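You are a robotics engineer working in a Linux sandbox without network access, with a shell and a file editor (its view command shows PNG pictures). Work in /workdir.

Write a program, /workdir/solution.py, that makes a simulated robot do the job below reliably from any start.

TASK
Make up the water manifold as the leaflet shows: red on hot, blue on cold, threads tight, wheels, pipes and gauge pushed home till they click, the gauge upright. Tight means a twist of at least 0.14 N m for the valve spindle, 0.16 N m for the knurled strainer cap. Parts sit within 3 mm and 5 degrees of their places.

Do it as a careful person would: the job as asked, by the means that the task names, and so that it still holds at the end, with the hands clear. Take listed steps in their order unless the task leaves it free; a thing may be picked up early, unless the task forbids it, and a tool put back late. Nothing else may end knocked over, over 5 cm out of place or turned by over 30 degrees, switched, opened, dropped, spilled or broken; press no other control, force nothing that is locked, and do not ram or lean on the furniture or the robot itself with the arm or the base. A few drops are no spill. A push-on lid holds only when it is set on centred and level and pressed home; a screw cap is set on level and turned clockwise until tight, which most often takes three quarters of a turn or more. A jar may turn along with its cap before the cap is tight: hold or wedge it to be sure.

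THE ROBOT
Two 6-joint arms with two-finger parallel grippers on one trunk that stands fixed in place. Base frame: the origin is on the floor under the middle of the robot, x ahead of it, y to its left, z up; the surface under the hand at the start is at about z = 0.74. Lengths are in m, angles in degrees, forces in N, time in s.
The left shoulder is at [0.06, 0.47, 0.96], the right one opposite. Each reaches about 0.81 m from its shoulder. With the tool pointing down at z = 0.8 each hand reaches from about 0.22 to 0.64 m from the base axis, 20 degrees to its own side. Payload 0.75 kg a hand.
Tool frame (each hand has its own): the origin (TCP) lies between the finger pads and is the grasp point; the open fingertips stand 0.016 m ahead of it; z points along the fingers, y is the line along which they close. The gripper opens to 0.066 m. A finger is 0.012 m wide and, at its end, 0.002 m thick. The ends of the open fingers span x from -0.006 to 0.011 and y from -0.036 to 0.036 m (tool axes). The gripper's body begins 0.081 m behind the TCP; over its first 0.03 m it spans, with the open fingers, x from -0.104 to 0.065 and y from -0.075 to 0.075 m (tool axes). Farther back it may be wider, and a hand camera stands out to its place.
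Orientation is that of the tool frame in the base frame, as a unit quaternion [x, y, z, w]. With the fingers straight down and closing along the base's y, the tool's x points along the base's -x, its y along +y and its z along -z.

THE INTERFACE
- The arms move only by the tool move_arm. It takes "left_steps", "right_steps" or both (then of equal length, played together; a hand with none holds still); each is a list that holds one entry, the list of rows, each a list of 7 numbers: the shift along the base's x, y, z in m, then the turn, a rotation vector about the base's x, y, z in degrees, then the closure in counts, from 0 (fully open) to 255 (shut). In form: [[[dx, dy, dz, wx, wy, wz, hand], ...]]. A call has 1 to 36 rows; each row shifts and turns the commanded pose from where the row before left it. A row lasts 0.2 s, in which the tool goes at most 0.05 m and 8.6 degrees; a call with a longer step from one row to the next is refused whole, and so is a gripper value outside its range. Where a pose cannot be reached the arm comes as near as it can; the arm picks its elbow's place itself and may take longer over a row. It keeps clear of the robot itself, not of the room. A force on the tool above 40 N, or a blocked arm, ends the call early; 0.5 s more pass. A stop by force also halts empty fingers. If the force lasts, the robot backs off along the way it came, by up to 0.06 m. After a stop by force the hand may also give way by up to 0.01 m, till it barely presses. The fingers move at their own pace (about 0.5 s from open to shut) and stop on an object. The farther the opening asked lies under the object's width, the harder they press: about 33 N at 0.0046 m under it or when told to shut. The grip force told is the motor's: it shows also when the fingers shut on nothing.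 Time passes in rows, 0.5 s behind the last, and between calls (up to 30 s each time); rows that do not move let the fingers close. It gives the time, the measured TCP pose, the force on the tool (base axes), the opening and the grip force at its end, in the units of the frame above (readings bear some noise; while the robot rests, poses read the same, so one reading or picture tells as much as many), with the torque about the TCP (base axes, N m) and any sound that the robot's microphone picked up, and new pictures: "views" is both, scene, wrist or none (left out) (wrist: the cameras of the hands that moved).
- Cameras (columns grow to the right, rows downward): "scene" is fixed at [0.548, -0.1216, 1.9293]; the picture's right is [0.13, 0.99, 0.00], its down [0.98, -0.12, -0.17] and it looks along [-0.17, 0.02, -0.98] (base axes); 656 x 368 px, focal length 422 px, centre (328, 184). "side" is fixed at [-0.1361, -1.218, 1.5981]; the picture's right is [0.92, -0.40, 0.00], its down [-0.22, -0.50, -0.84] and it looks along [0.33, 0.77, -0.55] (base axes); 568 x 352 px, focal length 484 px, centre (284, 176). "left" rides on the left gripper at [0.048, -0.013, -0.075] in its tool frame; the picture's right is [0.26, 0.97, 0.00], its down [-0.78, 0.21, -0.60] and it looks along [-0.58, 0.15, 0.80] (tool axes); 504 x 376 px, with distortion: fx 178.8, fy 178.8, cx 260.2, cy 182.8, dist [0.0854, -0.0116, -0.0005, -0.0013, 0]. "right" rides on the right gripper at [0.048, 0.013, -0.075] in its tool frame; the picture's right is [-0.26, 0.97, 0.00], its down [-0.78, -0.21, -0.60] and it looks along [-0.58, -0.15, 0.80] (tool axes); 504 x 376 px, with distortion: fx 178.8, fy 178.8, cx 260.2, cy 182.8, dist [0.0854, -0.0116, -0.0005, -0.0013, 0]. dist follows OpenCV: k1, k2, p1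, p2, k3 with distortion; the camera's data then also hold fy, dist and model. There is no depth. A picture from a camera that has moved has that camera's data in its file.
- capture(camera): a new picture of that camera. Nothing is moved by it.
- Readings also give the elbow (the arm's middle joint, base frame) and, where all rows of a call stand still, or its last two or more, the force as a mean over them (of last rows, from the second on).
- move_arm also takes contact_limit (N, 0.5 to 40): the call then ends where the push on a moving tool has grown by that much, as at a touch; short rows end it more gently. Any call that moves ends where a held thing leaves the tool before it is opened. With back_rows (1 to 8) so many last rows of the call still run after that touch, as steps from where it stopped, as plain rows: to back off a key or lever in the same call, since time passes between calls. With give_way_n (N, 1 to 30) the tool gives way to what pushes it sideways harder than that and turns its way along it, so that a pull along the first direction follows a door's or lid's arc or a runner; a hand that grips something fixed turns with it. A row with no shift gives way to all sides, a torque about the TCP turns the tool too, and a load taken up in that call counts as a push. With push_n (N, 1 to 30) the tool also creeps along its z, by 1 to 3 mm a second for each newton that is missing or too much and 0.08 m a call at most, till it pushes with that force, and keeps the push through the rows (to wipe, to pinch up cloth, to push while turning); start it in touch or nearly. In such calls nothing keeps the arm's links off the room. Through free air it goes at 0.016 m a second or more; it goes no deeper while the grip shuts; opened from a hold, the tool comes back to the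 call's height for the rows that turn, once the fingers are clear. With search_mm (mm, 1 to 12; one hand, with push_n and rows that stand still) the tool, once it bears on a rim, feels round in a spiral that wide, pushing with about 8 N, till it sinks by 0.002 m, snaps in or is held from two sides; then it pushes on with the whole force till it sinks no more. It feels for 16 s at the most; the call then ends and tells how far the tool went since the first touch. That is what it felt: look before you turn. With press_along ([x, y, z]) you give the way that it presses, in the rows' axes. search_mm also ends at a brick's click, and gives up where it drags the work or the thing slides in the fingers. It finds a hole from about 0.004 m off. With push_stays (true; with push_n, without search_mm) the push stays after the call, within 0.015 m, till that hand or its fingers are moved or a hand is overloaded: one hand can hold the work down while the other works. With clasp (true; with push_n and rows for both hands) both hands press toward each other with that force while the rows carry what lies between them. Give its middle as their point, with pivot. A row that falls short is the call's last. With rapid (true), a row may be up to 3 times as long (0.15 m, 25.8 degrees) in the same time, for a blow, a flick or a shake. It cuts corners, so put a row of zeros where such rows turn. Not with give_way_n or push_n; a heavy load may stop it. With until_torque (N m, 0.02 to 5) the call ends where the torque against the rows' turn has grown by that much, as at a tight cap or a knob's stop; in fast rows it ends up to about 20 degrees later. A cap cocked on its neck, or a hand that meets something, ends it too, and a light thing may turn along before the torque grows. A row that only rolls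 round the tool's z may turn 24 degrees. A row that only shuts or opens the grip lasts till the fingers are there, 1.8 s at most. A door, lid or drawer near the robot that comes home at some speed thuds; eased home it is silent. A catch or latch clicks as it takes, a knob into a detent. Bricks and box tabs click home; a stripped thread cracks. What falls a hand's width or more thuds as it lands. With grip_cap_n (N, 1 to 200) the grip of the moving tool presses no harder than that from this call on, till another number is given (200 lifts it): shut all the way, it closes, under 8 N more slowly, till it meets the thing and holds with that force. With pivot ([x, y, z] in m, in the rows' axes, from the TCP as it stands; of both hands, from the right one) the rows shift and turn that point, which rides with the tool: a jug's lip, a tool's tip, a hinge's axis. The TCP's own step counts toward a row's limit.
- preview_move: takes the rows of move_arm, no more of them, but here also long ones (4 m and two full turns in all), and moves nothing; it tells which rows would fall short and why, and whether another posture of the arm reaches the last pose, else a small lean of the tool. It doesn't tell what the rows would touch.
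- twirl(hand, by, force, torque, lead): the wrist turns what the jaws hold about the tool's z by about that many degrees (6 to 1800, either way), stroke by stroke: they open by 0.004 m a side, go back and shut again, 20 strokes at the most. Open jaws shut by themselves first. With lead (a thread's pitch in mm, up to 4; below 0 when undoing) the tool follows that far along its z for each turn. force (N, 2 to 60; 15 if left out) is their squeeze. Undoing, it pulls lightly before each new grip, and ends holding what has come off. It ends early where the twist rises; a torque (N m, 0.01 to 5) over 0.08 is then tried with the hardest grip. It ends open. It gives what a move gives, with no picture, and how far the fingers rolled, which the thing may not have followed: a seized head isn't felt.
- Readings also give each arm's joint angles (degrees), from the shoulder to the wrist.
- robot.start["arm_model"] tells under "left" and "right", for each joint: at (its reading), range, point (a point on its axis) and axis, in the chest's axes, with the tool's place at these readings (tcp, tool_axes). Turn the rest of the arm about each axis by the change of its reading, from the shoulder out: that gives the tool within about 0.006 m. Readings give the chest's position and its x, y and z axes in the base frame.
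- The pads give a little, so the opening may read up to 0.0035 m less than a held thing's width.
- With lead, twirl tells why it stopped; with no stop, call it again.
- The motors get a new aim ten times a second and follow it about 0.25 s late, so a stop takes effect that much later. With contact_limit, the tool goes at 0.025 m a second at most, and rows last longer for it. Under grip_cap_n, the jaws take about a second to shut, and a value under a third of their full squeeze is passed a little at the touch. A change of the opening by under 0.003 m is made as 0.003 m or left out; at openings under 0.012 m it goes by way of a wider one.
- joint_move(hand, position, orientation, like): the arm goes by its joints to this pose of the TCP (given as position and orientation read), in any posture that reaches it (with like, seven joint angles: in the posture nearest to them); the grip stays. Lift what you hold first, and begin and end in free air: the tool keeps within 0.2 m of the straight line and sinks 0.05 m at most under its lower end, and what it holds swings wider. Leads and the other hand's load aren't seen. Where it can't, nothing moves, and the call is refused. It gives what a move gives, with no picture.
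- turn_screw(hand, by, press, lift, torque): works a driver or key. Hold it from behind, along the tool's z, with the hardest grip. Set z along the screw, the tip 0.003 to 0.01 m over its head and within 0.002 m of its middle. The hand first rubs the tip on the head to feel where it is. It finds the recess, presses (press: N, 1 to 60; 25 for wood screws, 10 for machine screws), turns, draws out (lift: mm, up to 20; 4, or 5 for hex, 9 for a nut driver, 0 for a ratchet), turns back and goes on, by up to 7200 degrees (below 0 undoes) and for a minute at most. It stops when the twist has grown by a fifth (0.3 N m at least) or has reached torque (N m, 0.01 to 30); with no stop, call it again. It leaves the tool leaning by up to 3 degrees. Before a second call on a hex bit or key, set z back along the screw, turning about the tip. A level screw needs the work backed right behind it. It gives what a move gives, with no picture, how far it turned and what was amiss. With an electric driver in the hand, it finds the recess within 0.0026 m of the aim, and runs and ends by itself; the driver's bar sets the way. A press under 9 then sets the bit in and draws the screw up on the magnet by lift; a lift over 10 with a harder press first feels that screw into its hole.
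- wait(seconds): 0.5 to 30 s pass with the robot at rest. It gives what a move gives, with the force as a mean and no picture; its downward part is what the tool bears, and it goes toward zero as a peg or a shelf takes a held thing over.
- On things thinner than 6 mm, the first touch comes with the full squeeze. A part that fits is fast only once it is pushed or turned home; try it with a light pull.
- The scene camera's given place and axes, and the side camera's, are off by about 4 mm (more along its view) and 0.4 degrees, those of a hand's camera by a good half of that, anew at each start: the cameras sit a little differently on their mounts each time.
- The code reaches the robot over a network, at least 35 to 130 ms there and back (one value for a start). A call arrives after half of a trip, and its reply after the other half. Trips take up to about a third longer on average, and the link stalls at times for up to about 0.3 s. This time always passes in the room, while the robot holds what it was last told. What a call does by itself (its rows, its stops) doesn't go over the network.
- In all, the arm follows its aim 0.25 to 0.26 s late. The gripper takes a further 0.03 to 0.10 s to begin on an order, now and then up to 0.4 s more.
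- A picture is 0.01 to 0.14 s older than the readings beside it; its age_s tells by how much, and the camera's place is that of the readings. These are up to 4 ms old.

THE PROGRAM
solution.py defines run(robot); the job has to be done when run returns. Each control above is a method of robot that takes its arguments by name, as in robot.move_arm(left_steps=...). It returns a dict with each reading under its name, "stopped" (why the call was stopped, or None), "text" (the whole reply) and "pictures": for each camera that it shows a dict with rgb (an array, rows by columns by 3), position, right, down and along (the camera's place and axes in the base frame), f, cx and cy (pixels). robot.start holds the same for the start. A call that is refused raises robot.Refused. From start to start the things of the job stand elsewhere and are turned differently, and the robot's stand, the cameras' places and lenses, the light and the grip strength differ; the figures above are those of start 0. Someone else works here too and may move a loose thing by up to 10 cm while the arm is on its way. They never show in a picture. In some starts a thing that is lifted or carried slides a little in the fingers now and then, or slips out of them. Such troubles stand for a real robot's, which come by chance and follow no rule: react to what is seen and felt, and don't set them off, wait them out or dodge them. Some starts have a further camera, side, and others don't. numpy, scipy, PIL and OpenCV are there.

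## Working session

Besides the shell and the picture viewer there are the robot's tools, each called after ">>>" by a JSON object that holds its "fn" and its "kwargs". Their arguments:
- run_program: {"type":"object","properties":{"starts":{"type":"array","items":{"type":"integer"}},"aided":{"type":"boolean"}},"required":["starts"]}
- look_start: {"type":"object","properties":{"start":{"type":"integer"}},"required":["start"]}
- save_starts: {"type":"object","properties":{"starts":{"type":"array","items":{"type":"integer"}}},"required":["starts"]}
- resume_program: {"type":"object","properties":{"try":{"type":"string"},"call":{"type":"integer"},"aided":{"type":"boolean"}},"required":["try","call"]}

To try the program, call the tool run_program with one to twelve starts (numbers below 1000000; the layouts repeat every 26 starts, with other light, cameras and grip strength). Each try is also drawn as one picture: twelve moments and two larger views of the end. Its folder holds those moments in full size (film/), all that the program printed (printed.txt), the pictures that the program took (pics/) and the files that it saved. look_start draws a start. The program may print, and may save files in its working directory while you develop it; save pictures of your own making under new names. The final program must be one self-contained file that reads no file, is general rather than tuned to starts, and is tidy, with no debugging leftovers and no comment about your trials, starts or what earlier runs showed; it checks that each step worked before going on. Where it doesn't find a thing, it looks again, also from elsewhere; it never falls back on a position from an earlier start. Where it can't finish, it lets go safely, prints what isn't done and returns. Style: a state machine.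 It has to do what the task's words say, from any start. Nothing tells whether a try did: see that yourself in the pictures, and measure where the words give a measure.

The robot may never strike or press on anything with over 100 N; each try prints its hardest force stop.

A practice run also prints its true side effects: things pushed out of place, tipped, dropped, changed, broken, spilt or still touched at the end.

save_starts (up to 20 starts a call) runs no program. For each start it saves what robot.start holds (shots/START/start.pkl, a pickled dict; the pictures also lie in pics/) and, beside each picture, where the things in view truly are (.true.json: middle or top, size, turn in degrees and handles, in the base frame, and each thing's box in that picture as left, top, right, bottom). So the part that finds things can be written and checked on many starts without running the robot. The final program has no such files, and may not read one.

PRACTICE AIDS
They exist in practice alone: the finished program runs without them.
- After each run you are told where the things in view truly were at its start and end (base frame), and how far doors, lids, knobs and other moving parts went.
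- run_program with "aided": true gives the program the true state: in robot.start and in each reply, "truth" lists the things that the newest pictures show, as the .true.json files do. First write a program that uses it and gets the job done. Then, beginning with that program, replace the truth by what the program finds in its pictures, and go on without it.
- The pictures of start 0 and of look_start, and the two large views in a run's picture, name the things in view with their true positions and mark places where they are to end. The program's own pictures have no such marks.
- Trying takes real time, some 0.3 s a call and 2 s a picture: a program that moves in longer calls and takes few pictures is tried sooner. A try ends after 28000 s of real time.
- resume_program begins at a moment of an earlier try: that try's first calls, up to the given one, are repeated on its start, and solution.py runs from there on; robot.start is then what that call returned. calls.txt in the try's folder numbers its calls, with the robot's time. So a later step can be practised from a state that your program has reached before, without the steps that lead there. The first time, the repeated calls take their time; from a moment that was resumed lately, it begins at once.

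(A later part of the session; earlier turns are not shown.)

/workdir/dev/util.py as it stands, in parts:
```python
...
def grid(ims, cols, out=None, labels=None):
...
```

>>> {"fn": "run_program", "kwargs": {"starts": [0], "aided": true}}

```text
start 0: the program ran to its end; ended at 170 s after 68 calls; force stops 0; side effects: none; picture: runs/005_start0/film.png
truly, at the start (base frame, m): mesh strainer middle [0.333, -0.505, 0.787], turned -75.0 degrees; valve spindle middle [0.387, -0.593, 0.752], turned -112.0 degrees; red handwheel middle [0.399, 0.068, 0.751], turned 72.0 degrees; red pipe tail middle [0.337, 0.187, 0.754], turned -90.0 degrees; valve spindle middle [0.333, -0.313, 0.752], turned -141.0 degrees; red handwheel middle [0.605, 0.26, 0.751], turned -49.0 degrees; red pipe tail middle [0.337, 0.281, 0.754], turned -90.0 degrees; valve spindle middle [0.345, -0.228, 0.752], turned 23.0 degrees; blue handwheel middle [0.608, -0.023, 0.751], turned -150.0 degrees; blue pipe tail middle [0.337, 0.137, 0.754], turned -90.0 degrees; valve spindle middle [0.401, -0.144, 0.752], turned 178.0 degrees; blue handwheel middle [0.424, -0.002, 0.751], turned 32.0 degrees; blue pipe tail middle [0.337, 0.235, 0.754], turned -90.0 degrees; knurled strainer cap middle [0.433, -0.487, 0.773], turned -116.0 degrees; pressure gauge middle [0.281, -0.08, 0.763], turned 68.0 degrees
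truly, at the end (base frame, m): mesh strainer middle [0.333, -0.505, 0.787], turned -75.0 degrees; valve spindle middle [0.387, -0.593, 0.752], turned -112.0 degrees; red handwheel middle [0.399, 0.068, 0.751], turned 72.0 degrees; red pipe tail middle [0.337, 0.187, 0.754], turned -90.0 degrees; valve spindle middle [0.333, -0.313, 0.752], turned -141.0 degrees; red handwheel middle [0.605, 0.26, 0.751], turned -49.0 degrees; red pipe tail middle [0.337, 0.281, 0.754], turned -90.0 degrees; valve spindle middle [0.345, -0.228, 0.752], turned 23.0 degrees; blue handwheel middle [0.608, -0.023, 0.751], turned -150.0 degrees; blue pipe tail middle [0.337, 0.137, 0.754], turned -90.0 degrees; valve spindle middle [0.401, -0.144, 0.752], turned 178.0 degrees; blue handwheel middle [0.424, -0.002, 0.751], turned 32.0 degrees; blue pipe tail middle [0.337, 0.235, 0.754], turned -90.0 degrees; knurled strainer cap middle [0.433, -0.487, 0.773], turned -116.0 degrees; pressure gauge middle [0.281, -0.08, 0.763], turned 68.0 degrees; folded orange t-shirt middle [0.445, 0.688, 0.769], turned -89.0 degrees
 28.   3.] err [ 0.3  1.9  0.7 -2.1 -0.4  2.3] None [9.0, -9.7, -4.2]
left [-51.  52.  49.  -2.  48.  20.] err [ 0.4 -0.8  1.9 -1.4 -0.4  1.2] None [-13.2, 17.6, -0.5]
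left [-56.  30.  88.  43.  37. -89.] err [-0.   1.7  0.9  1.3 -0.5 -1. ] None [8.7, -11.8, -3.3]
left [-50.  34.  70.  26.  65. -61.] err [-0.3 -1.   1.8  0.4 -1.1 -0.4] None [-9.8, 11.6, -1.4]
left [-50.  43.  65.  30.  44. -42.] err [ 0.1 -1.   2.1  0.  -0.8 -0.4] None [-9.3, 11.7, 1.0]
left [-44.  41.  64.  -9.  39.  -2.] err [ 0.1  0.6  1.8 -1.3 -0.3  1.4] None [-2.4, 1.1, -0.8]
left [-58.  39.  67.  28.  35. -36.] err [ 0.1  1.9  0.8  0.1 -0.7 -0. ] None [9.9, -14.4, -2.4]
left [-41.  44.  54.  -6.  54.   5.] err [ 0.1 -0.2  1.2 -0.9 -0.6  0.8] None [-15.0, 12.5, -1.1]
left [-48.  55.  41.   7.  67. -16.] err [ 0.3 -0.9  2.2 -0.8 -1.3  0.7] None [-14.3, 18.1, -0.1]
left [-63.  51.  48.  44.  71. -75.] err [-0.   1.   2.6  0.5 -1.7 -0.5] None [7.2, -12.1, -4.1]
left [-47.  51.  41.   6.  78. -50.] err [-0.3  0.6  3.3  0.2 -2.1 -0.3] None [-3.8, 3.8, -4.6]
left [-49.  45.  53.  19.  64. -46.] err [ 0.2  1.7  1.3 -0.1 -0.9 -0.3] None [15.4, -17.3, -1.0]
left [-54.  55.  40.  24.  78. -91.] err [-0.  -0.8  2.3  0.5 -1.  -0.1] None [-13.5, 18.8, -1.2]
left [-54.  46.  47.  10.  78. -57.] err [-0.   1.4  1.6  0.4 -1.2 -0.4] None [13.9, -18.2, 0.8]
left [-57.  47.  61.  -1.  31.  24.] err [ 0.5  0.1  0.5 -2.5  0.2  2.5] None [4.7, -7.2, 2.3]
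left [-50.  44.  54.  -1.  61.  -3.] err [-0.   1.5  2.1 -0.8 -1.   0.7] None [-2.5, 2.4, -5.9]
left [-56.  48.  47.   7.  60. -35.] err [ 0.2 -1.   2.5 -0.5 -1.1  0.6] None [-10.0, 17.2, -1.8]
left [-57.  35.  73.  18.  45. -31.] err [ 0.3  1.9  0.8 -0.9 -0.9  0.5] None [10.2, -14.9, -2.0]
left [-48.  43.  62.  10.  69. -49.] err [-0.2 -1.2  2.4  0.2 -1.5  0.1] None [-12.3, 12.7, -0.6]
left [-55.  49.  53.  31.  63. -71.] err [-0.  -0.7  1.9  0.2 -0.6 -0.2] None [-9.1, 15.1, 1.0]
left [-43.  46.  51.  -9.  48.  -3.] err [-0.   1.4  2.3 -0.7 -0.9  0.5] None [-3.6, 1.8, -4.1]
left [-54.  38.  73.  21.  45. -58.] err [ 0.2  1.3  1.7  0.5 -1.2 -0.1] None [9.3, -13.4, -2.3]
left [ -58.   30.   83.   42.   62. -104.] err [-0.1  1.6  1.   0.9 -0.8 -0.5] None [7.8, -10.5, -3.1]
left [-43.  38.  60.   2.  73.  -6.] err [ 0.1 -0.9  1.5 -0.6 -0.6  0.3] None [-13.8, 12.0, -3.2]
left [-45.  35.  76.  -3.  44.   3.] err [ 0.5  1.8  0.8 -1.4 -0.4  1.1] None [11.2, -12.0, -1.6]
left [  9. -32. 127.  -0.  85.   9.] err [ 0.9  0.6 -1.4 -1.1  0.8  1.1] None [9.4, 0.9, 3.0]
```

```bash
cd /workdir/dev; python3 -c "
from util import *; from kin import *
log=pickle.load(open('../runs/005_start0/log.pkl','rb'))
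np.set_printoptions(precision=2,suppress=True,linewidth=200)
for side in ('right','left'):
  E=[];T=[];D=[]
  for l in log:
    if l['side']!=side: continue
    r=l['r']; q=qof(side,r[side+'_joint angles']); J=jac(side,q)
    W=np.r_[r.get(side+'_mean force',r[side+'_ft_force']),r[side+'_ft_torque']]
    tau=J.T@W
    pc,Rc=fk(side,l['qc']); pm,Rm=fk(side,q)
    E.append(np.degrees(q-l['qc'])); T.append(tau); D.append(np.sign(l['qc']-l['qprev']))
    if side=='right': print(np.degrees(q).round(),E[-1],tau,D[-1],(pm-pc)*1000,np.degrees(rv(Rm@Rc.T)))
  E=np.array(E);T=np.array(T)
  for j in range(6):
    A=np.c_[T[:,j],np.ones(len(T))]; c=np.linalg.lstsq(A,E[:,j],rcond=None)[0]; print(j,c,np.std(E[:,j]-A@c),np.std(E[:,j]))
fs=[l['r']['pictures']['right']['rgb'] for l in log if l['side']=='right' and l['r'].get('pictures')]
grid(fs[:20],5,'../v/a.png',list(range(20)))
grid([cv2.resize(f[::-1,::-1],None,fx=2,fy=2,interpolation=cv2.INTER_CUBIC) for f in fs[30:]],2,'../v/b.png')
"
```

```text
[-10. -31. 126.   1.  86. -10.] [-0.63  0.69 -1.26  0.9   1.47 -0.83] [ 0.12 -0.02 -2.62  0.07 -1.19 -0.02] [-1. -1.  1. -1. -1. -1.] [0.75 0.91 4.29] [1.04 0.74 0.13]
[ 46.  33.  89. -45.  54. 116.] [ 0.05 -0.68  1.26 -0.86  0.09  0.41] [-1.27  0.34  3.1   0.5   2.29 -0.02] [ 1.  1. -1. -1. -1.  1.] [-2.51 -4.63  1.02] [-0.77 -0.21  0.11]
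[ 45.  39.  70.  12.  37. -42.] [-0.34 -0.11  0.13  2.1   1.59 -1.96] [ 0.59  0.3   3.11 -0.08  2.25 -0.03] [-1.  1. -1.  1. -1. -1.] [-4.12 -2.39 -2.07] [-0.31  1.64  0.83]
[ 34.  20. 104. -46.  36.  78.] [ 0.19  1.24  0.44 -0.3  -0.7  -0.07] [ 1.19  0.93 -2.53 -0.22 -1.8   0.03] [-1. -1.  1. -1.  1.  1.] [ -2.4    1.52 -12.59] [-0.69  1.01  0.83]
[ 51.  33.  86. -35.  53.  92.] [ 0.17 -1.17  1.74 -0.62 -0.84  0.25] [-1.13  0.66  3.43  0.37  1.97 -0.06] [ 1.  1. -1.  1.  1.  1.] [-3.41 -2.5   2.37] [ 0.02 -0.35  0.67]
[ 33.  26.  87.  21.  43. -31.] [-0.43  1.81 -0.16  1.58  1.02 -1.61] [-0.52  0.41 -3.2   0.14 -2.02 -0.04] [-1. -1.  1.  1. -1. -1.] [ -2.49  -1.23 -16.42] [-0.48  2.36  0.69]
[ 37.  31.  85.   2.  41. -10.] [-0.71 -0.6   0.64  2.44  0.69 -2.36] [-0.24  0.6   3.44 -0.03  2.26  0.05] [ 1.  1. -1. -1. -1.  1.] [-2.99 -3.98  1.02] [0.57 1.33 0.39]
[ 35.  33.  75.   4.  63. -11.] [-0.37 -0.57  0.8   1.17  0.11 -0.78] [ 0.26  1.27  4.05 -0.03  2.48  0.02] [-1.  1. -1.  1.  1. -1.] [-2.97 -1.9   1.05] [0.64 0.8  0.05]
[ 64.  51.  46. -38.  71.  55.] [ 0.   -1.69  3.76 -0.02 -1.92  1.  ] [-1.4   0.4   1.99  0.19  2.24  0.02] [ 1.  1. -1. -1.  1.  1.] [-2.96 -3.28 -3.46] [0.16 0.29 0.41]
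[ 30.  24.  93.   4.  56. -37.] [-0.24  1.91 -0.81  1.03  1.32 -0.8 ] [ 0.15  0.09 -3.51  0.08 -2.25 -0.01] [-1. -1.  1.  1. -1. -1.] [ -2.55  -0.17 -12.05] [-0.48  2.48  0.17]
[33. 24. 94. -2. 48. 18.] [-0.51 -1.18  0.55  1.23 -0.14 -1.5 ] [-0.25 -1.77 -1.25 -0.01 -0.04  0.02] [ 1.  1.  1. -1. -1.  1.] [-0.21 -1.52  7.09] [ 1.01 -0.2   0.36]
[ 41.  36.  67. -10.  55.  42.] [-0.24 -0.82  1.48  0.79 -0.76 -0.57] [-0.64  1.01  3.8   0.11  2.5   0.02] [ 1.  1. -1. -1.  1.  1.] [-2.77 -2.33 -0.47] [0.44 0.39 0.25]
[50. 61. 40. -1. 36. 25.] [-0.2  -1.36  3.39  1.07 -1.42 -0.64] [ 0.06  1.39  3.73 -0.03  3.07 -0.02] [ 1.  1. -1.  1. -1. -1.] [-3.32 -4.37 -5.14] [-0.09  0.88  0.12]
[ 62.  55.  42. -32.  82.  63.] [-0.03  0.63  3.08  0.16 -2.18  0.42] [ 2.2  -0.65 -4.03 -0.06 -4.68 -0.04] [ 1. -1.  1. -1.  1.  1.] [ -2.33  -2.91 -23.18] [-1.31  1.02  0.77]
[ 52.  44.  60. -38.  69.  60.] [ 0.19  1.46  1.16  0.36 -0.66 -0.06] [ 2.32 -0.03 -3.81 -0.22 -3.52  0.01] [-1. -1.  1. -1. -1. -1.] [ -4.61  -0.44 -21.99] [-1.41  1.65  0.56]
[42. 33. 71. -4. 67.  8.] [-0.18  1.68  0.13  0.76  0.21 -0.47] [ 0.58 -0.54 -4.26  0.06 -3.18 -0.  ] [-1. -1.  1.  1. -1. -1.] [ -2.4   -1.22 -16.74] [-0.9   1.95  0.09]
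[ 36.  32.  89. -23.  42.  54.] [-0.14  1.41  0.6   0.39 -0.35 -0.58] [ 0.87  0.38 -3.16 -0.11 -2.09 -0.  ] [-1. -1.  1. -1. -1.  1.] [ -4.    -3.07 -16.6 ] [-0.92  1.6   0.31]
[ 48.  38.  76. -34.  41.  65.] [-0.08 -0.88  1.64 -0.02 -0.77 -0.26] [-1.05  0.17  2.98  0.32  2.12  0.05] [ 1.  1. -1. -1. -1.  1.] [-3.21 -3.2  -0.49] [-0.15  0.16  0.54]
[ 37.  29.  91. -15.  25.   5.] [-0.32  1.47  0.49  3.01 -0.16 -3.03] [ 0.54  1.03 -2.62 -0.09 -1.65 -0.04] [-1. -1.  1.  1. -1. -1.] [ -4.49  -1.93 -18.79] [-0.63  2.25  0.66]
[42. 28. 92. -3. 50. 24.] [-0.32  1.3   0.4   0.72 -0.   -0.91] [ 0.06  0.82 -2.31 -0.08 -2.03 -0.03] [ 1. -1.  1.  1.  1.  1.] [ -2.92  -3.85 -13.33] [-0.84  1.58  0.22]
[ 32.  28.  78. -14.  64.  53.] [-0.06 -1.23  1.77  0.46 -1.02 -0.64] [-0.64  0.88  3.71  0.23  2.31  0.  ] [-1.  1. -1. -1.  1.  1.] [-4.27 -1.22  1.39] [ 0.49 -0.04  0.67]
[ 37.  47.  51.   7.  70. -39.] [-0.6   0.22 -0.44  1.1   1.37 -0.2 ] [ 0.43  2.14  4.72 -0.15  3.49 -0.05] [ 1.  1. -1.  1.  1. -1.] [-0.76 -3.73 -0.37] [ 0.16  1.54 -0.41]
[44. 47. 58. 15. 37. -8.] [-0.42  0.81  1.01  1.89  0.23 -1.64] [-0.73 -0.5  -2.09 -0.01 -1.33  0.  ] [ 1. -1.  1.  1. -1.  1.] [ -2.85  -4.23 -16.59] [-0.71  1.85  0.42]
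[ 31.  27.  98.   4.  26. -21.] [-0.4   1.22  0.29  3.32  0.95 -3.34] [ 0.03  0.95 -2.71  0.07 -1.47  0.03] [-1. -1.  1. -1. -1. -1.] [ -6.17  -2.31 -14.8 ] [-0.35  2.6   0.64]
[28. 27. 79.  1. 75. 17.] [-0.2   0.52  1.43  0.82 -0.35 -0.57] [0.09 2.35 2.05 0.08 0.29 0.01] [-1.  1. -1. -1.  1.  1.] [ -5.81  -1.83 -11.45] [-0.03  1.77  0.15]
[ 49.  51.  48. -28.  66.  50.] [-0.09 -1.13  2.12  0.07 -1.35  0.21] [-0.41 -0.24  1.03  0.07  1.37 -0.01] [ 1.  1. -1. -1. -1.  1.] [-1.47 -1.57  0.2 ] [ 0.36 -0.03  0.34]
[ 51.  51.  39. -22.  83.  83.] [ 0.13  0.24  1.62 -0.91 -1.    0.05] [-1.05  2.27  3.16  0.13  2.3  -0.02] [ 1. -1. -1.  1.  1.  1.] [  0.13  -2.21 -10.1 ] [-1.28 -0.14  0.44]
[41. 37. 77.  1. 65. -1.] [-0.25  1.87  0.13  1.25  0.34 -0.74] [ 0.12 -0.18 -3.98  0.   -2.82  0.01] [-1. -1.  1.  1. -1. -1.] [ -5.12  -2.18 -17.33] [-0.69  2.49  0.02]
[ 38.  29.  88.   6.  25. -26.] [-0.35  1.69 -0.1   3.13  1.26 -2.81] [ 0.23  0.97 -2.79  0.05 -1.54 -0.04] [-1. -1.  1.  1. -1. -1.] [ -3.9   -1.49 -19.11] [-0.84  2.82  0.54]
[ 30.   8. 112.   2.  40. -18.] [-0.76  1.37 -0.63  2.43  0.8  -2.78] [ 0.04  0.53 -2.83  0.07 -2.06  0.03] [-1. -1.  1. -1.  1.  1.] [ 0.25 -0.29 -7.66] [0.19 1.87 0.65]
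[ 38.  26.  86. -12.  48.  45.] [-0.48 -0.91  1.52  0.64 -1.01 -0.54] [-0.55  0.81  3.54  0.12  1.99  0.02] [ 1.  1. -1. -1.  1.  1.] [-1.75 -4.4   0.02] [ 0.56  0.08 -0.02]
[ 28.  53.  48. -20.  49.  37.] [-0.11 -1.01  2.14  0.71 -1.12 -0.44] [-1.05  1.38  3.96  0.23  3.25  0.05] [-1.  1. -1. -1.  1. -1.] [-3.73 -0.44 -1.73] [0.4  0.43 0.5 ]
[20. 60. 36. -3. 64. 11.] [-0.23 -1.23  2.54  1.17 -1.28 -0.64] [-0.12  1.82  3.53 -0.07  3.22 -0.04] [-1.  1. -1.  1.  1. -1.] [-3.06  0.05 -0.85] [0.87 0.4  0.34]
[21. 26. 78.  0. 78. 21.] [-0.32  1.63  0.37  0.5  -0.7  -0.42] [-0.11 -0.1  -3.6  -0.15 -2.97 -0.04] [ 1. -1.  1.  1.  1.  1.] [  0.55  -0.83 -15.31] [-0.    1.39 -0.01]
[-10. -31. 126.   1.  86. -10.] [-0.83  0.49 -1.26  0.9   0.97 -0.93] [ 0.1  -0.24 -2.66  0.08 -1.78  0.04] [-1. -1.  1.  1.  1. -1.] [ 2.15 -0.01  4.95] [0.92 0.04 0.03]
0 [ 0.01 -0.26] 0.2593533006883482 0.25940343435603896
1 [-0.21  0.37] 1.1526160153210219 1.1661241106677487
2 [0.18 0.91] 1.0452951980800804 1.2010016265492154
3 [-2.2   1.05] 0.9757596274485659 1.0337577429270637
4 [-0.09 -0.15] 0.9782714422782367 1.0020679142370057
5 [-3.14 -0.86] 1.0152327889887527 1.0197939689856
0 [-0.02  0.15] 0.26043048941395763 0.2612795241410436
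1 [-0.26  0.68] 1.0805618026666308 1.1375645616462566
2 [0.15 1.42] 0.7977969702231467 0.9941471715990449
3 [-0.05 -0.36] 0.8853527694760364 0.8854303207390282
4 [-0.04 -0.76] 0.6425604354039408 0.6519644825058873
5 [8.45 0.4 ] 0.7761488533727504 0.7963509653576187
```

View /workdir/v/a.png

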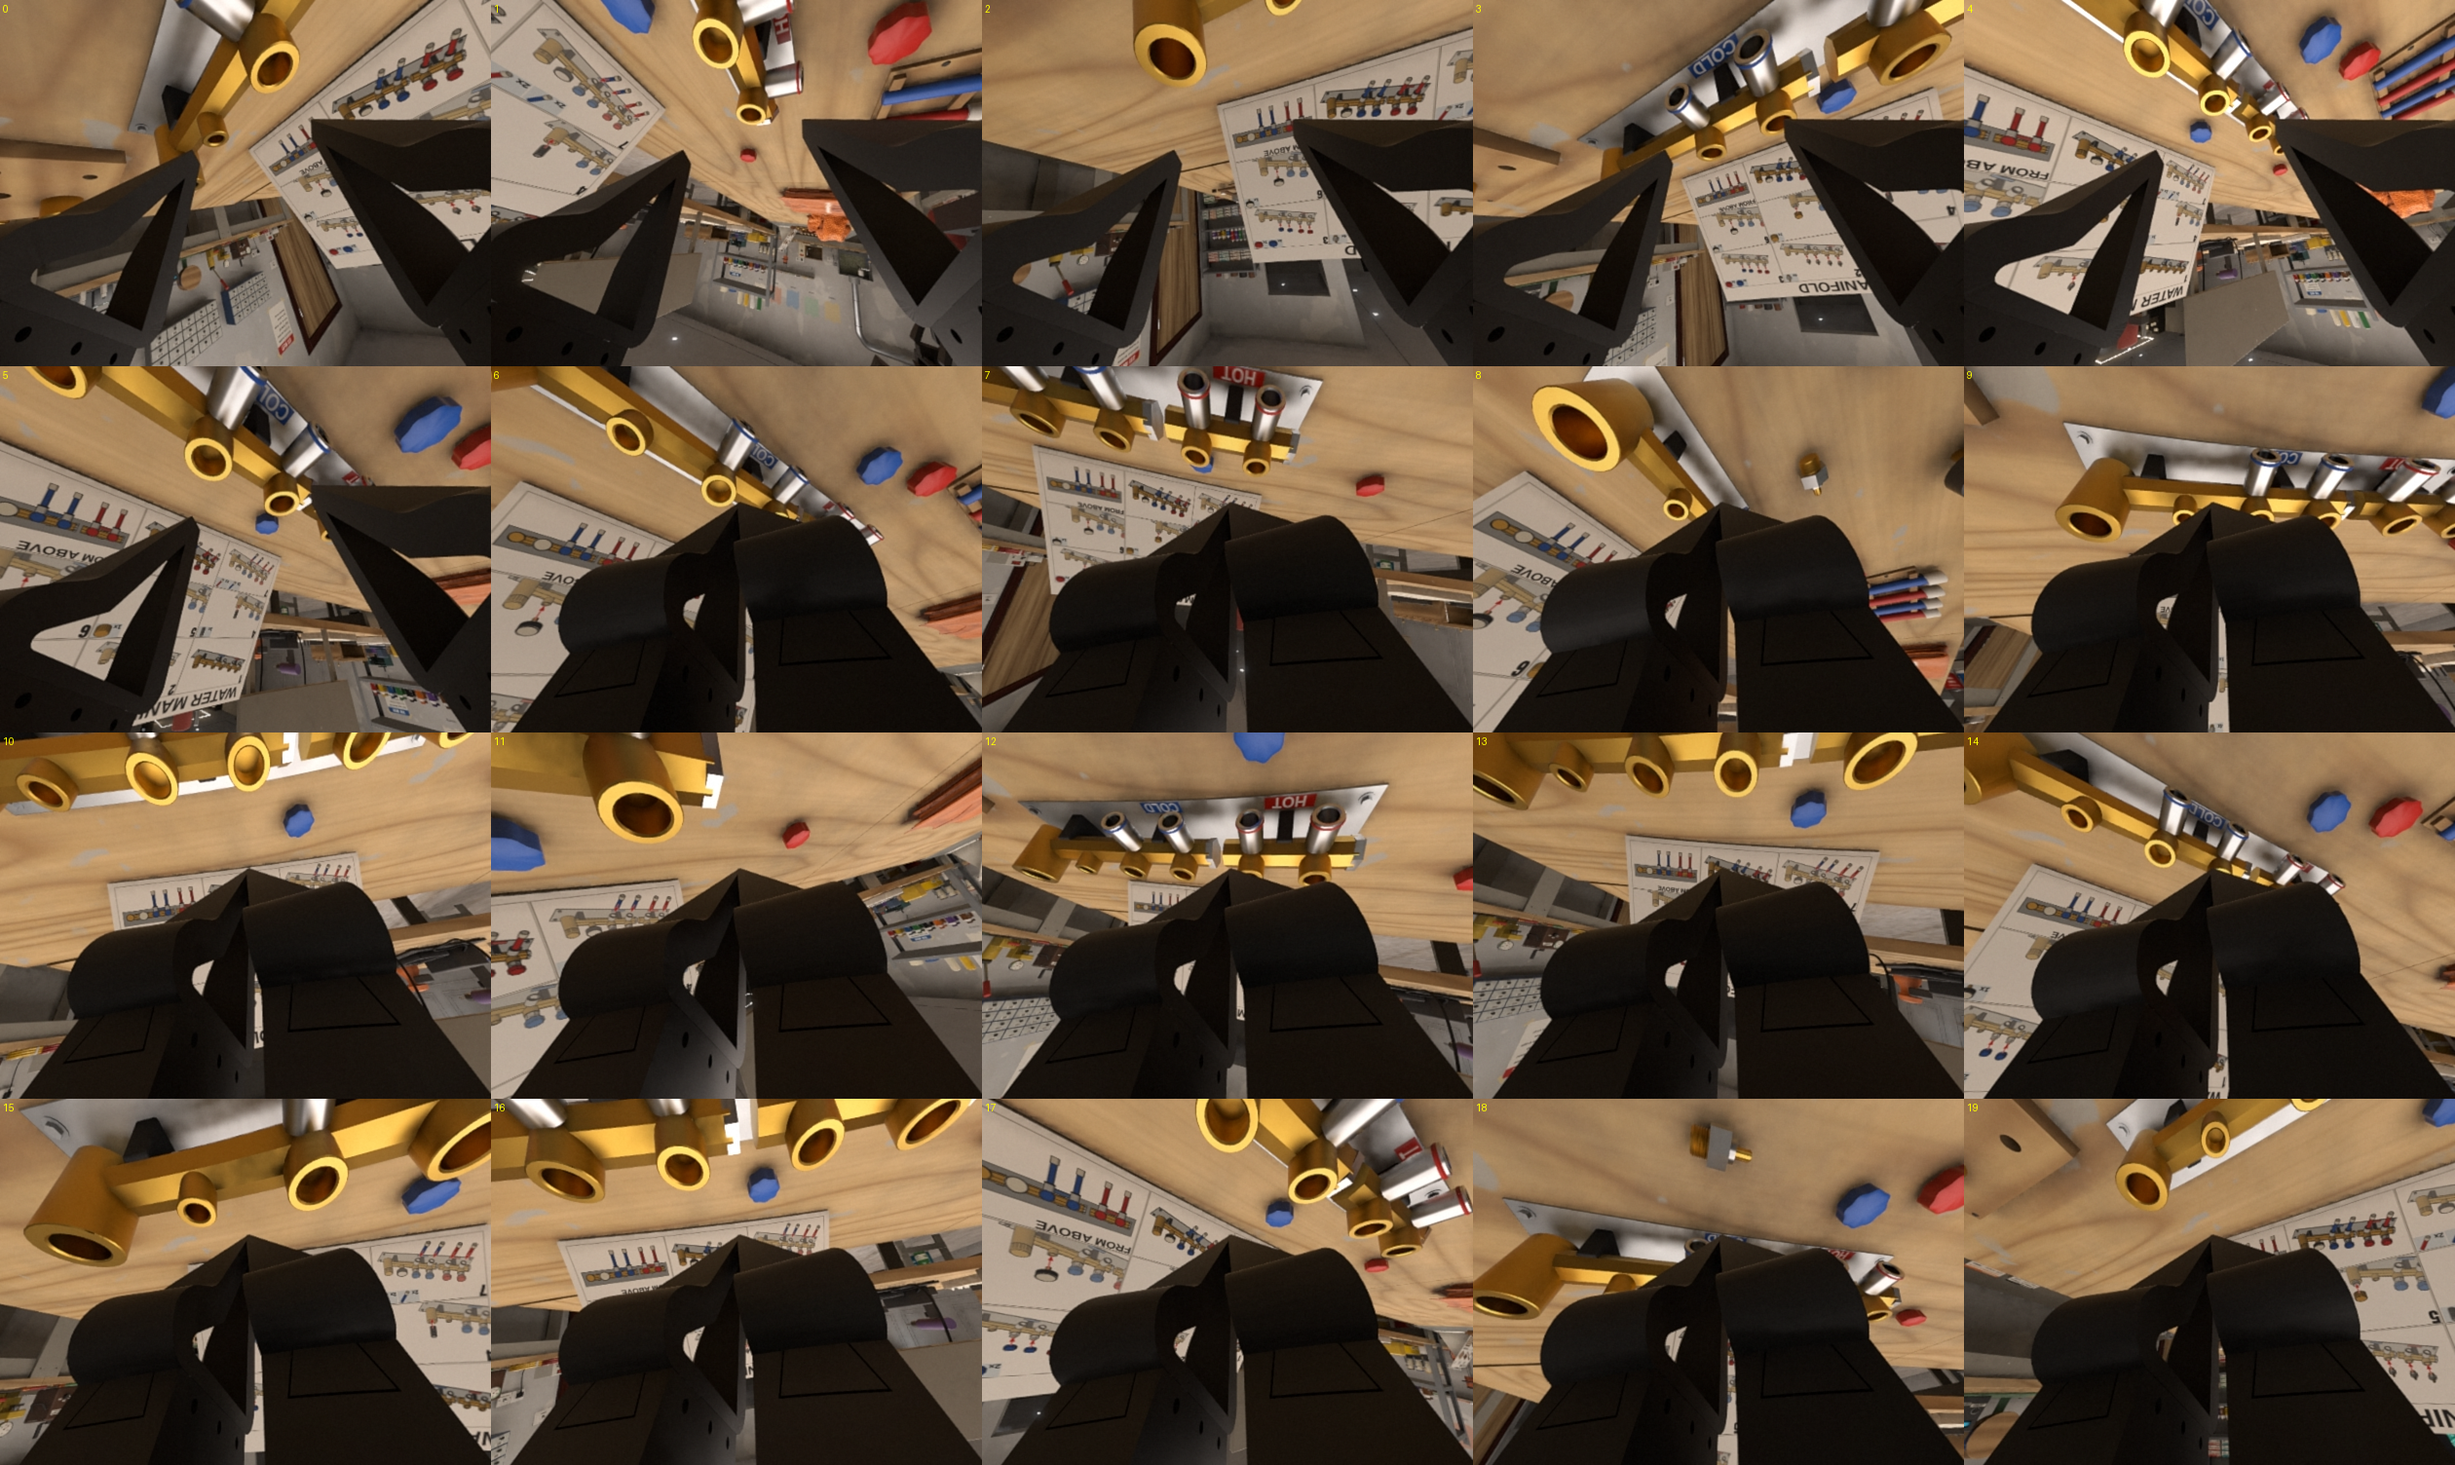

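View /workdir/v/b.png

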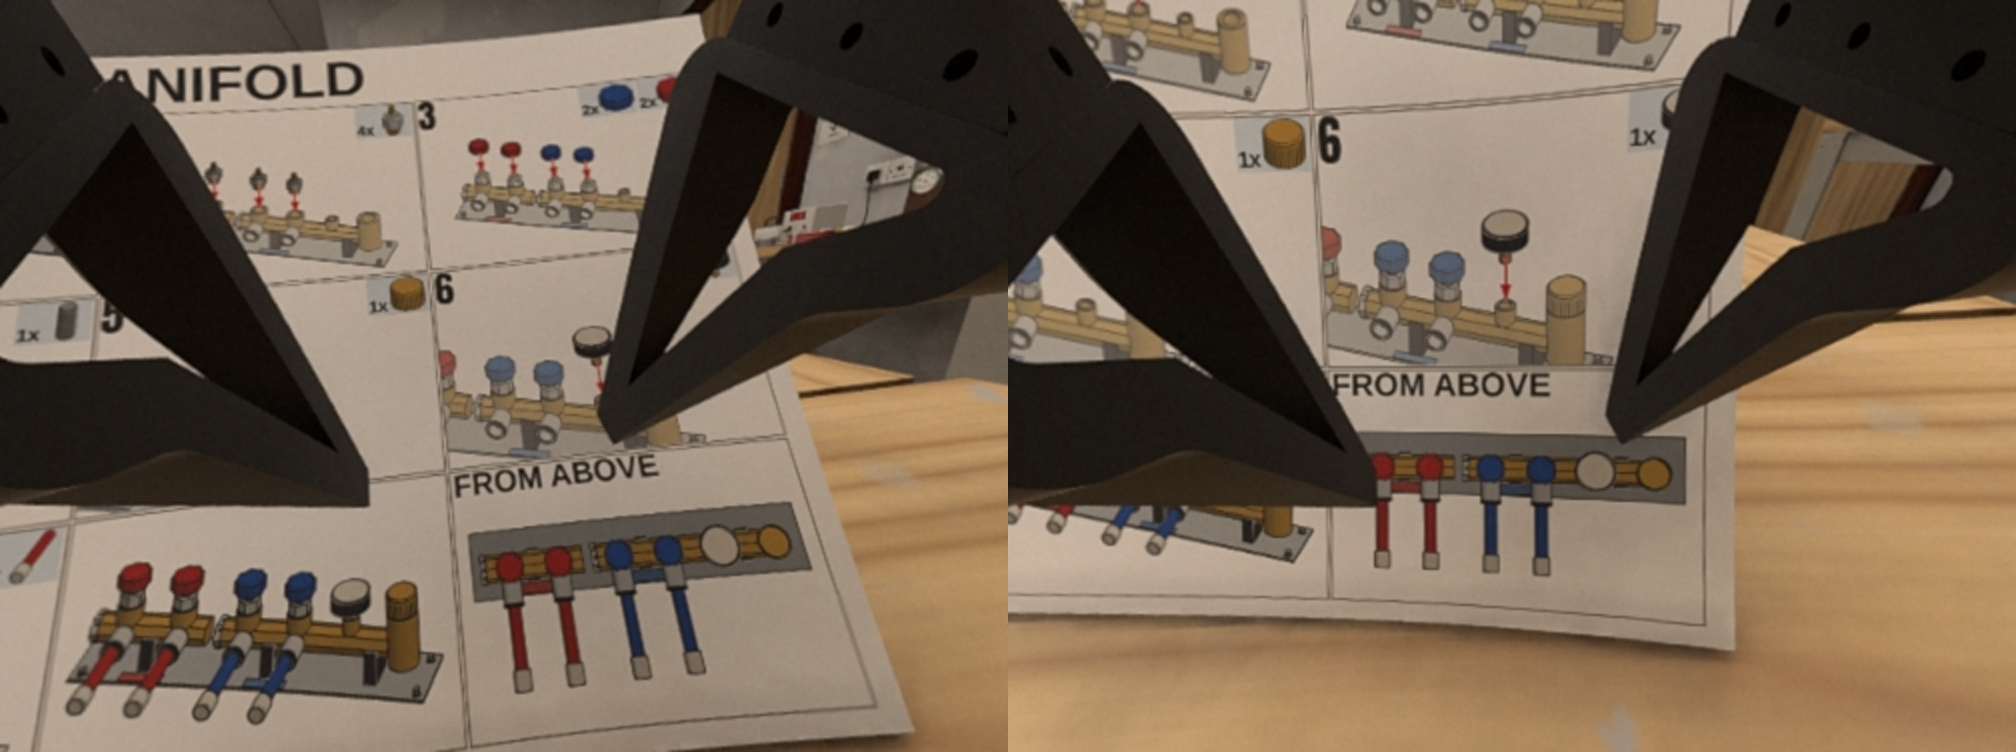

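```bash
cd /workdir/dev; cat > fr.py <<'E'
from util import *; from kin import *
from scipy.optimize import least_squares
log=pickle.load(open('../runs/005_start0/log.pkl','rb'))
np.set_printoptions(precision=2,suppress=True,linewidth=200)
for side in ('right','left'):
  L=[l for l in log if l['side']==side]
  def errs(x):
    E=[];D=[];Q=[]
    for l in L:
        r=l['r']; q=qof(side,r[side+'_joint angles'])
        pc,Rc=fk(side,l['qc']); qc=ik(side,pc+x[:3]/1000,Rc@rm(np.radians(x[3:6])),l['qc'])
        E.append(np.degrees(q-qc)); D.append(np.degrees(l['qc']-l['qprev'])); Q.append(q)
    return np.array(E),np.array(D),np.array(Q)
  def res(x):
    E,D,Q=errs(x); m=np.abs(D)>3
    return np.r_[((E+np.sign(D)*x[6:12]-x[12:18])*m).ravel(),0.01*x[:6],0.05*x[12:]]
  x=least_squares(res,np.zeros(18),loss='soft_l1',f_scale=0.2).x
  print(side,x[:6],x[6:12],x[12:])
  E,D,Q=errs(x)
  for e,d,q,l in zip(E,D,Q,L):
    r=l['r']; J=jac(side,q); F=np.array(r.get(side+'_mean force',r[side+'_ft_force'])); T=np.array(r[side+'_ft_torque'])
    if side=='right': print(d.round(),e,J[:3,:3].T@F,(J.T@np.r_[F,T])[:3],J[3:,3:].T@T)
E
python3 fr.py
```

```text
right [ 0.36 -0.25  7.78 -0.97 -0.74  0.13] [0.12 1.07 0.36 0.2  0.23 0.21] [0.08 1.33 0.41 0.02 0.05 0.  ]
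[-60. -45.  49.  -0.  -5. -60.] [ 0.55  1.14 -0.07 -0.18  0.39  0.29] [ 0.09 -0.32 -2.92] [ 0.12 -0.02 -2.62] [-0.06  0.3  -0.02]
[ 55.  65. -39. -44. -31. 124.] [-0.13  0.37  0.58  0.28  0.27 -0.32] [-1.08  0.09  2.84] [-1.27  0.34  3.1 ] [ 0.01  0.34 -0.02]
[  -1.    6.  -18.   53.  -19. -155.] [ 0.17  0.38  0.69 -0.22  0.4   0.09] [0.54 0.03 2.85] [0.59 0.3  3.11] [-0.05  0.26 -0.03]
[-12. -21.  34. -55.   2. 118.] [ 0.38  2.41 -0.05 -0.13  0.04  0.1 ] [ 1.18  0.95 -2.51] [ 1.19  0.93 -2.53] [ 0.05 -0.04  0.03]
[ 18.  16. -20.  11.  17.  13.] [ 0.09  0.05  0.88  0.2  -0.23 -0.26] [-1.35  0.92  3.69] [-1.13  0.66  3.43] [-0.07 -0.34 -0.06]
[ -18.  -10.    4.   54.  -12. -121.] [ 0.11  2.39  0.17 -0.2   0.16 -0.18] [-0.65  0.09 -3.52] [-0.52  0.41 -3.2 ] [-0.06  0.34 -0.04]
[  4.   8.  -3. -20.  -2.  21.] [-0.22  0.29  0.54  0.48  0.49 -0.54] [-0.2   0.33  3.17] [-0.24  0.6   3.44] [0.04 0.27 0.05]
[ -2.   2. -11.   4.  22.  -2.] [ 0.1   0.25  0.81 -0.12 -0.2   0.1 ] [0.3  1.54 4.31] [0.26 1.27 4.05] [-0.   -0.27  0.02]
[ 29.  19. -32. -41.  11.  65.] [ 0.11  0.02  1.86  0.04 -0.47  0.82] [-1.23  0.17  1.76] [-1.4   0.4   1.99] [0.12 0.28 0.02]
[-34. -31.  51.  41. -18. -90.] [ 0.37  2.5  -0.18 -0.53  0.09  0.5 ] [ 0.13 -0.19 -3.79] [ 0.15  0.09 -3.51] [-0.06  0.28 -0.01]
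[ 3.  3.  0. -6. -7. 56.] [-0.14 -0.    0.11  0.18  0.16 -0.54] [-0.24 -2.08 -1.56] [-0.25 -1.77 -1.25] [0.08 0.31 0.02]
[  7.  12. -28.  -8.   8.  23.] [-0.06  0.34  0.69  0.39  0.12 -0.26] [-0.69  1.31  4.1 ] [-0.64  1.01  3.8 ] [ 0.05 -0.31  0.02]
[  9.  25. -29.   9. -18. -17.] [ 0.04  0.09  1.53 -0.12  0.1   0.35] [0.11 1.05 3.39] [0.06 1.39 3.73] [-0.07  0.34 -0.02]
[ 12.  -8.   3. -30.  47.  37.] [-0.02  2.44  0.98  0.4  -0.74  0.12] [ 2.01 -0.42 -3.8 ] [ 2.2  -0.65 -4.03] [ 0.06 -0.3  -0.04]
[-10. -12.  20.  -6. -15.  -2.] [ 0.29  2.83  0.03  0.47  0.42 -0.01] [ 2.5  -0.29 -4.07] [ 2.32 -0.03 -3.81] [0.09 0.3  0.01]
[ -9. -12.  13.  34.  -3. -52.] [ 0.22  2.6   0.01 -0.28  0.31  0.25] [ 0.59 -0.62 -4.34] [ 0.58 -0.54 -4.26] [-0.04  0.08 -0.  ]
[ -6.  -1.  17. -19. -24.  46.] [ 0.05  2.63 -0.13  0.14  0.48 -0.23] [ 0.91  0.2  -3.34] [ 0.87  0.38 -3.16] [ 0.04  0.18 -0.  ]
[ 12.   8. -14. -11.  -1.  11.] [ 0.08  0.32  0.68  0.16  0.3  -0.32] [-0.97  0.08  2.9 ] [-1.05  0.17  2.98] [0.07 0.11 0.05]
[-11. -11.  17.  16. -17. -57.] [ 0.2   2.38  0.41 -0.26  0.01  0.32] [ 0.53  1.01 -2.64] [ 0.54  1.03 -2.62] [-0.06  0.03 -0.04]
[ 5. -1.  1. 14. 25. 16.] [ 0.    2.51 -0.13 -0.16  0.4  -0.12] [ 0.03  1.12 -2.01] [ 0.06  0.82 -2.31] [-0.06 -0.3  -0.03]
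[-11.   3. -16. -11.  15.  29.] [ 0.03 -0.05  1.19  0.39 -0.34 -0.51] [-0.72  1.15  3.99] [-0.64  0.88  3.71] [ 0.06 -0.29  0.  ]
[  6.  17. -24.  20.   4. -93.] [-0.12  0.46  0.54 -0.26  0.08  0.49] [0.42 2.34 4.92] [0.43 2.14 4.72] [-0.07 -0.2  -0.05]
[  7.  -0.   5.   7. -32.  32.] [-0.05  1.57  0.68 -0.15  0.33  0.08] [-0.78 -0.78 -2.37] [-0.73 -0.5  -2.09] [-0.02  0.29  0.  ]
[-13. -20.  41. -12. -12. -11.] [ 0.18  2.09  0.36 -0.09  0.36  0.09] [ 0.04  0.62 -3.04] [ 0.03  0.95 -2.71] [0.03 0.32 0.03]
[ -4.   1. -20.  -1.  51.  35.] [ 0.13  1.54  1.27  0.1  -0.22 -0.19] [0.1  2.62 2.31] [0.09 2.35 2.05] [ 0.05 -0.26  0.01]
[ 21.  26. -32. -28.  -8.  32.] [0.05 0.46 0.4  0.01 0.04 0.17] [-0.28 -0.56  0.7 ] [-0.41 -0.24  1.03] [ 0.07  0.34 -0.01]
[ 2. -1. -8.  6. 17. 33.] [-0.02  1.63  0.22 -0.27 -0.   -0.29] [-1.17  2.53  3.42] [-1.05  2.27  3.16] [-0.06 -0.29 -0.02]
[-10. -16.  39.  21. -19. -84.] [ 0.19  2.89 -0.13  0.13  0.31  0.05] [ 0.13 -0.47 -4.26] [ 0.12 -0.18 -3.98] [-0.07  0.28  0.01]
[ -3.  -8.  11.   4. -41. -22.] [ 0.21  2.36  0.2  -0.45  0.51  0.72] [ 0.17  0.62 -3.14] [ 0.23  0.97 -2.79] [-0.03  0.35 -0.04]
[ -8. -20.  24.  -4.  15.   8.] [-0.06  2.23 -0.23  0.21 -0.01 -0.55] [ 0.07  0.83 -2.53] [ 0.04  0.53 -2.83] [ 0.02 -0.31  0.03]
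[  8.  20. -28. -12.  10.  60.] [-0.29  0.22  0.96  0.24 -0.32 -0.14] [-0.6   1.09  3.82] [-0.55  0.81  3.54] [ 0.03 -0.29  0.02]
[-10.  27. -38.  -8.   1.  -8.] [ 0.13  0.37  0.68  0.16  0.21 -0.04] [-0.96  1.15  3.73] [-1.05  1.38  3.96] [0.09 0.24 0.05]
[ -7.   7. -13.  17.  16. -26.] [ 0.08  0.34  0.75  0.18 -0.13 -0.07] [-0.12  1.51  3.22] [-0.12  1.82  3.53] [-0.09  0.31 -0.04]
[  0. -37.  44.   4.  13.   9.] [-0.01  2.61  0.32 -0.15 -0.59 -0.11] [-0.15  0.17 -3.33] [-0.11 -0.1  -3.6 ] [-0.1  -0.27 -0.04]
[-30. -56.  50.   0.   6. -30.] [ 0.35  0.94 -0.07 -0.18 -0.11  0.19] [ 0.14  0.03 -2.39] [ 0.1  -0.24 -2.66] [-0.09 -0.27  0.04]
left [ 0.14  0.82  6.53  0.7  -0.91 -0.  ] [0.15 1.13 0.4  0.14 0.26 0.18] [-0.08  1.48  0.39 -0.1   0.07 -0.  ]
```

```bash
cd /workdir/dev; python3 -c "
from util import *; from kin import *
log=pickle.load(open('../runs/005_start0/log.pkl','rb'))
fs=[l['r']['pictures']['right']['rgb'] for l in log if l['side']=='right' and l['r'].get('pictures')]
def z(f,b,s): return cv2.resize(f[b[1]:b[3],b[0]:b[2]][::-1,::-1],None,fx=s,fy=s,interpolation=cv2.INTER_CUBIC)
grid([z(fs[k],(0,0,504,180),3) for k in (3,7,12,15)],1,'../v/a.png')
d='../runs/004_start0/pics/'
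L=lambda n: np.array(Image.open(d+n+'_right.png'))
grid([z(L('048'),(200,0,500,130),5),z(L('045'),(70,30,370,160),5),z(fs[18],(180,10,480,140),5),z(L('041'),(0,0,300,170),5)],1,'../v/b.png')
"
```

```text
(no output)
```

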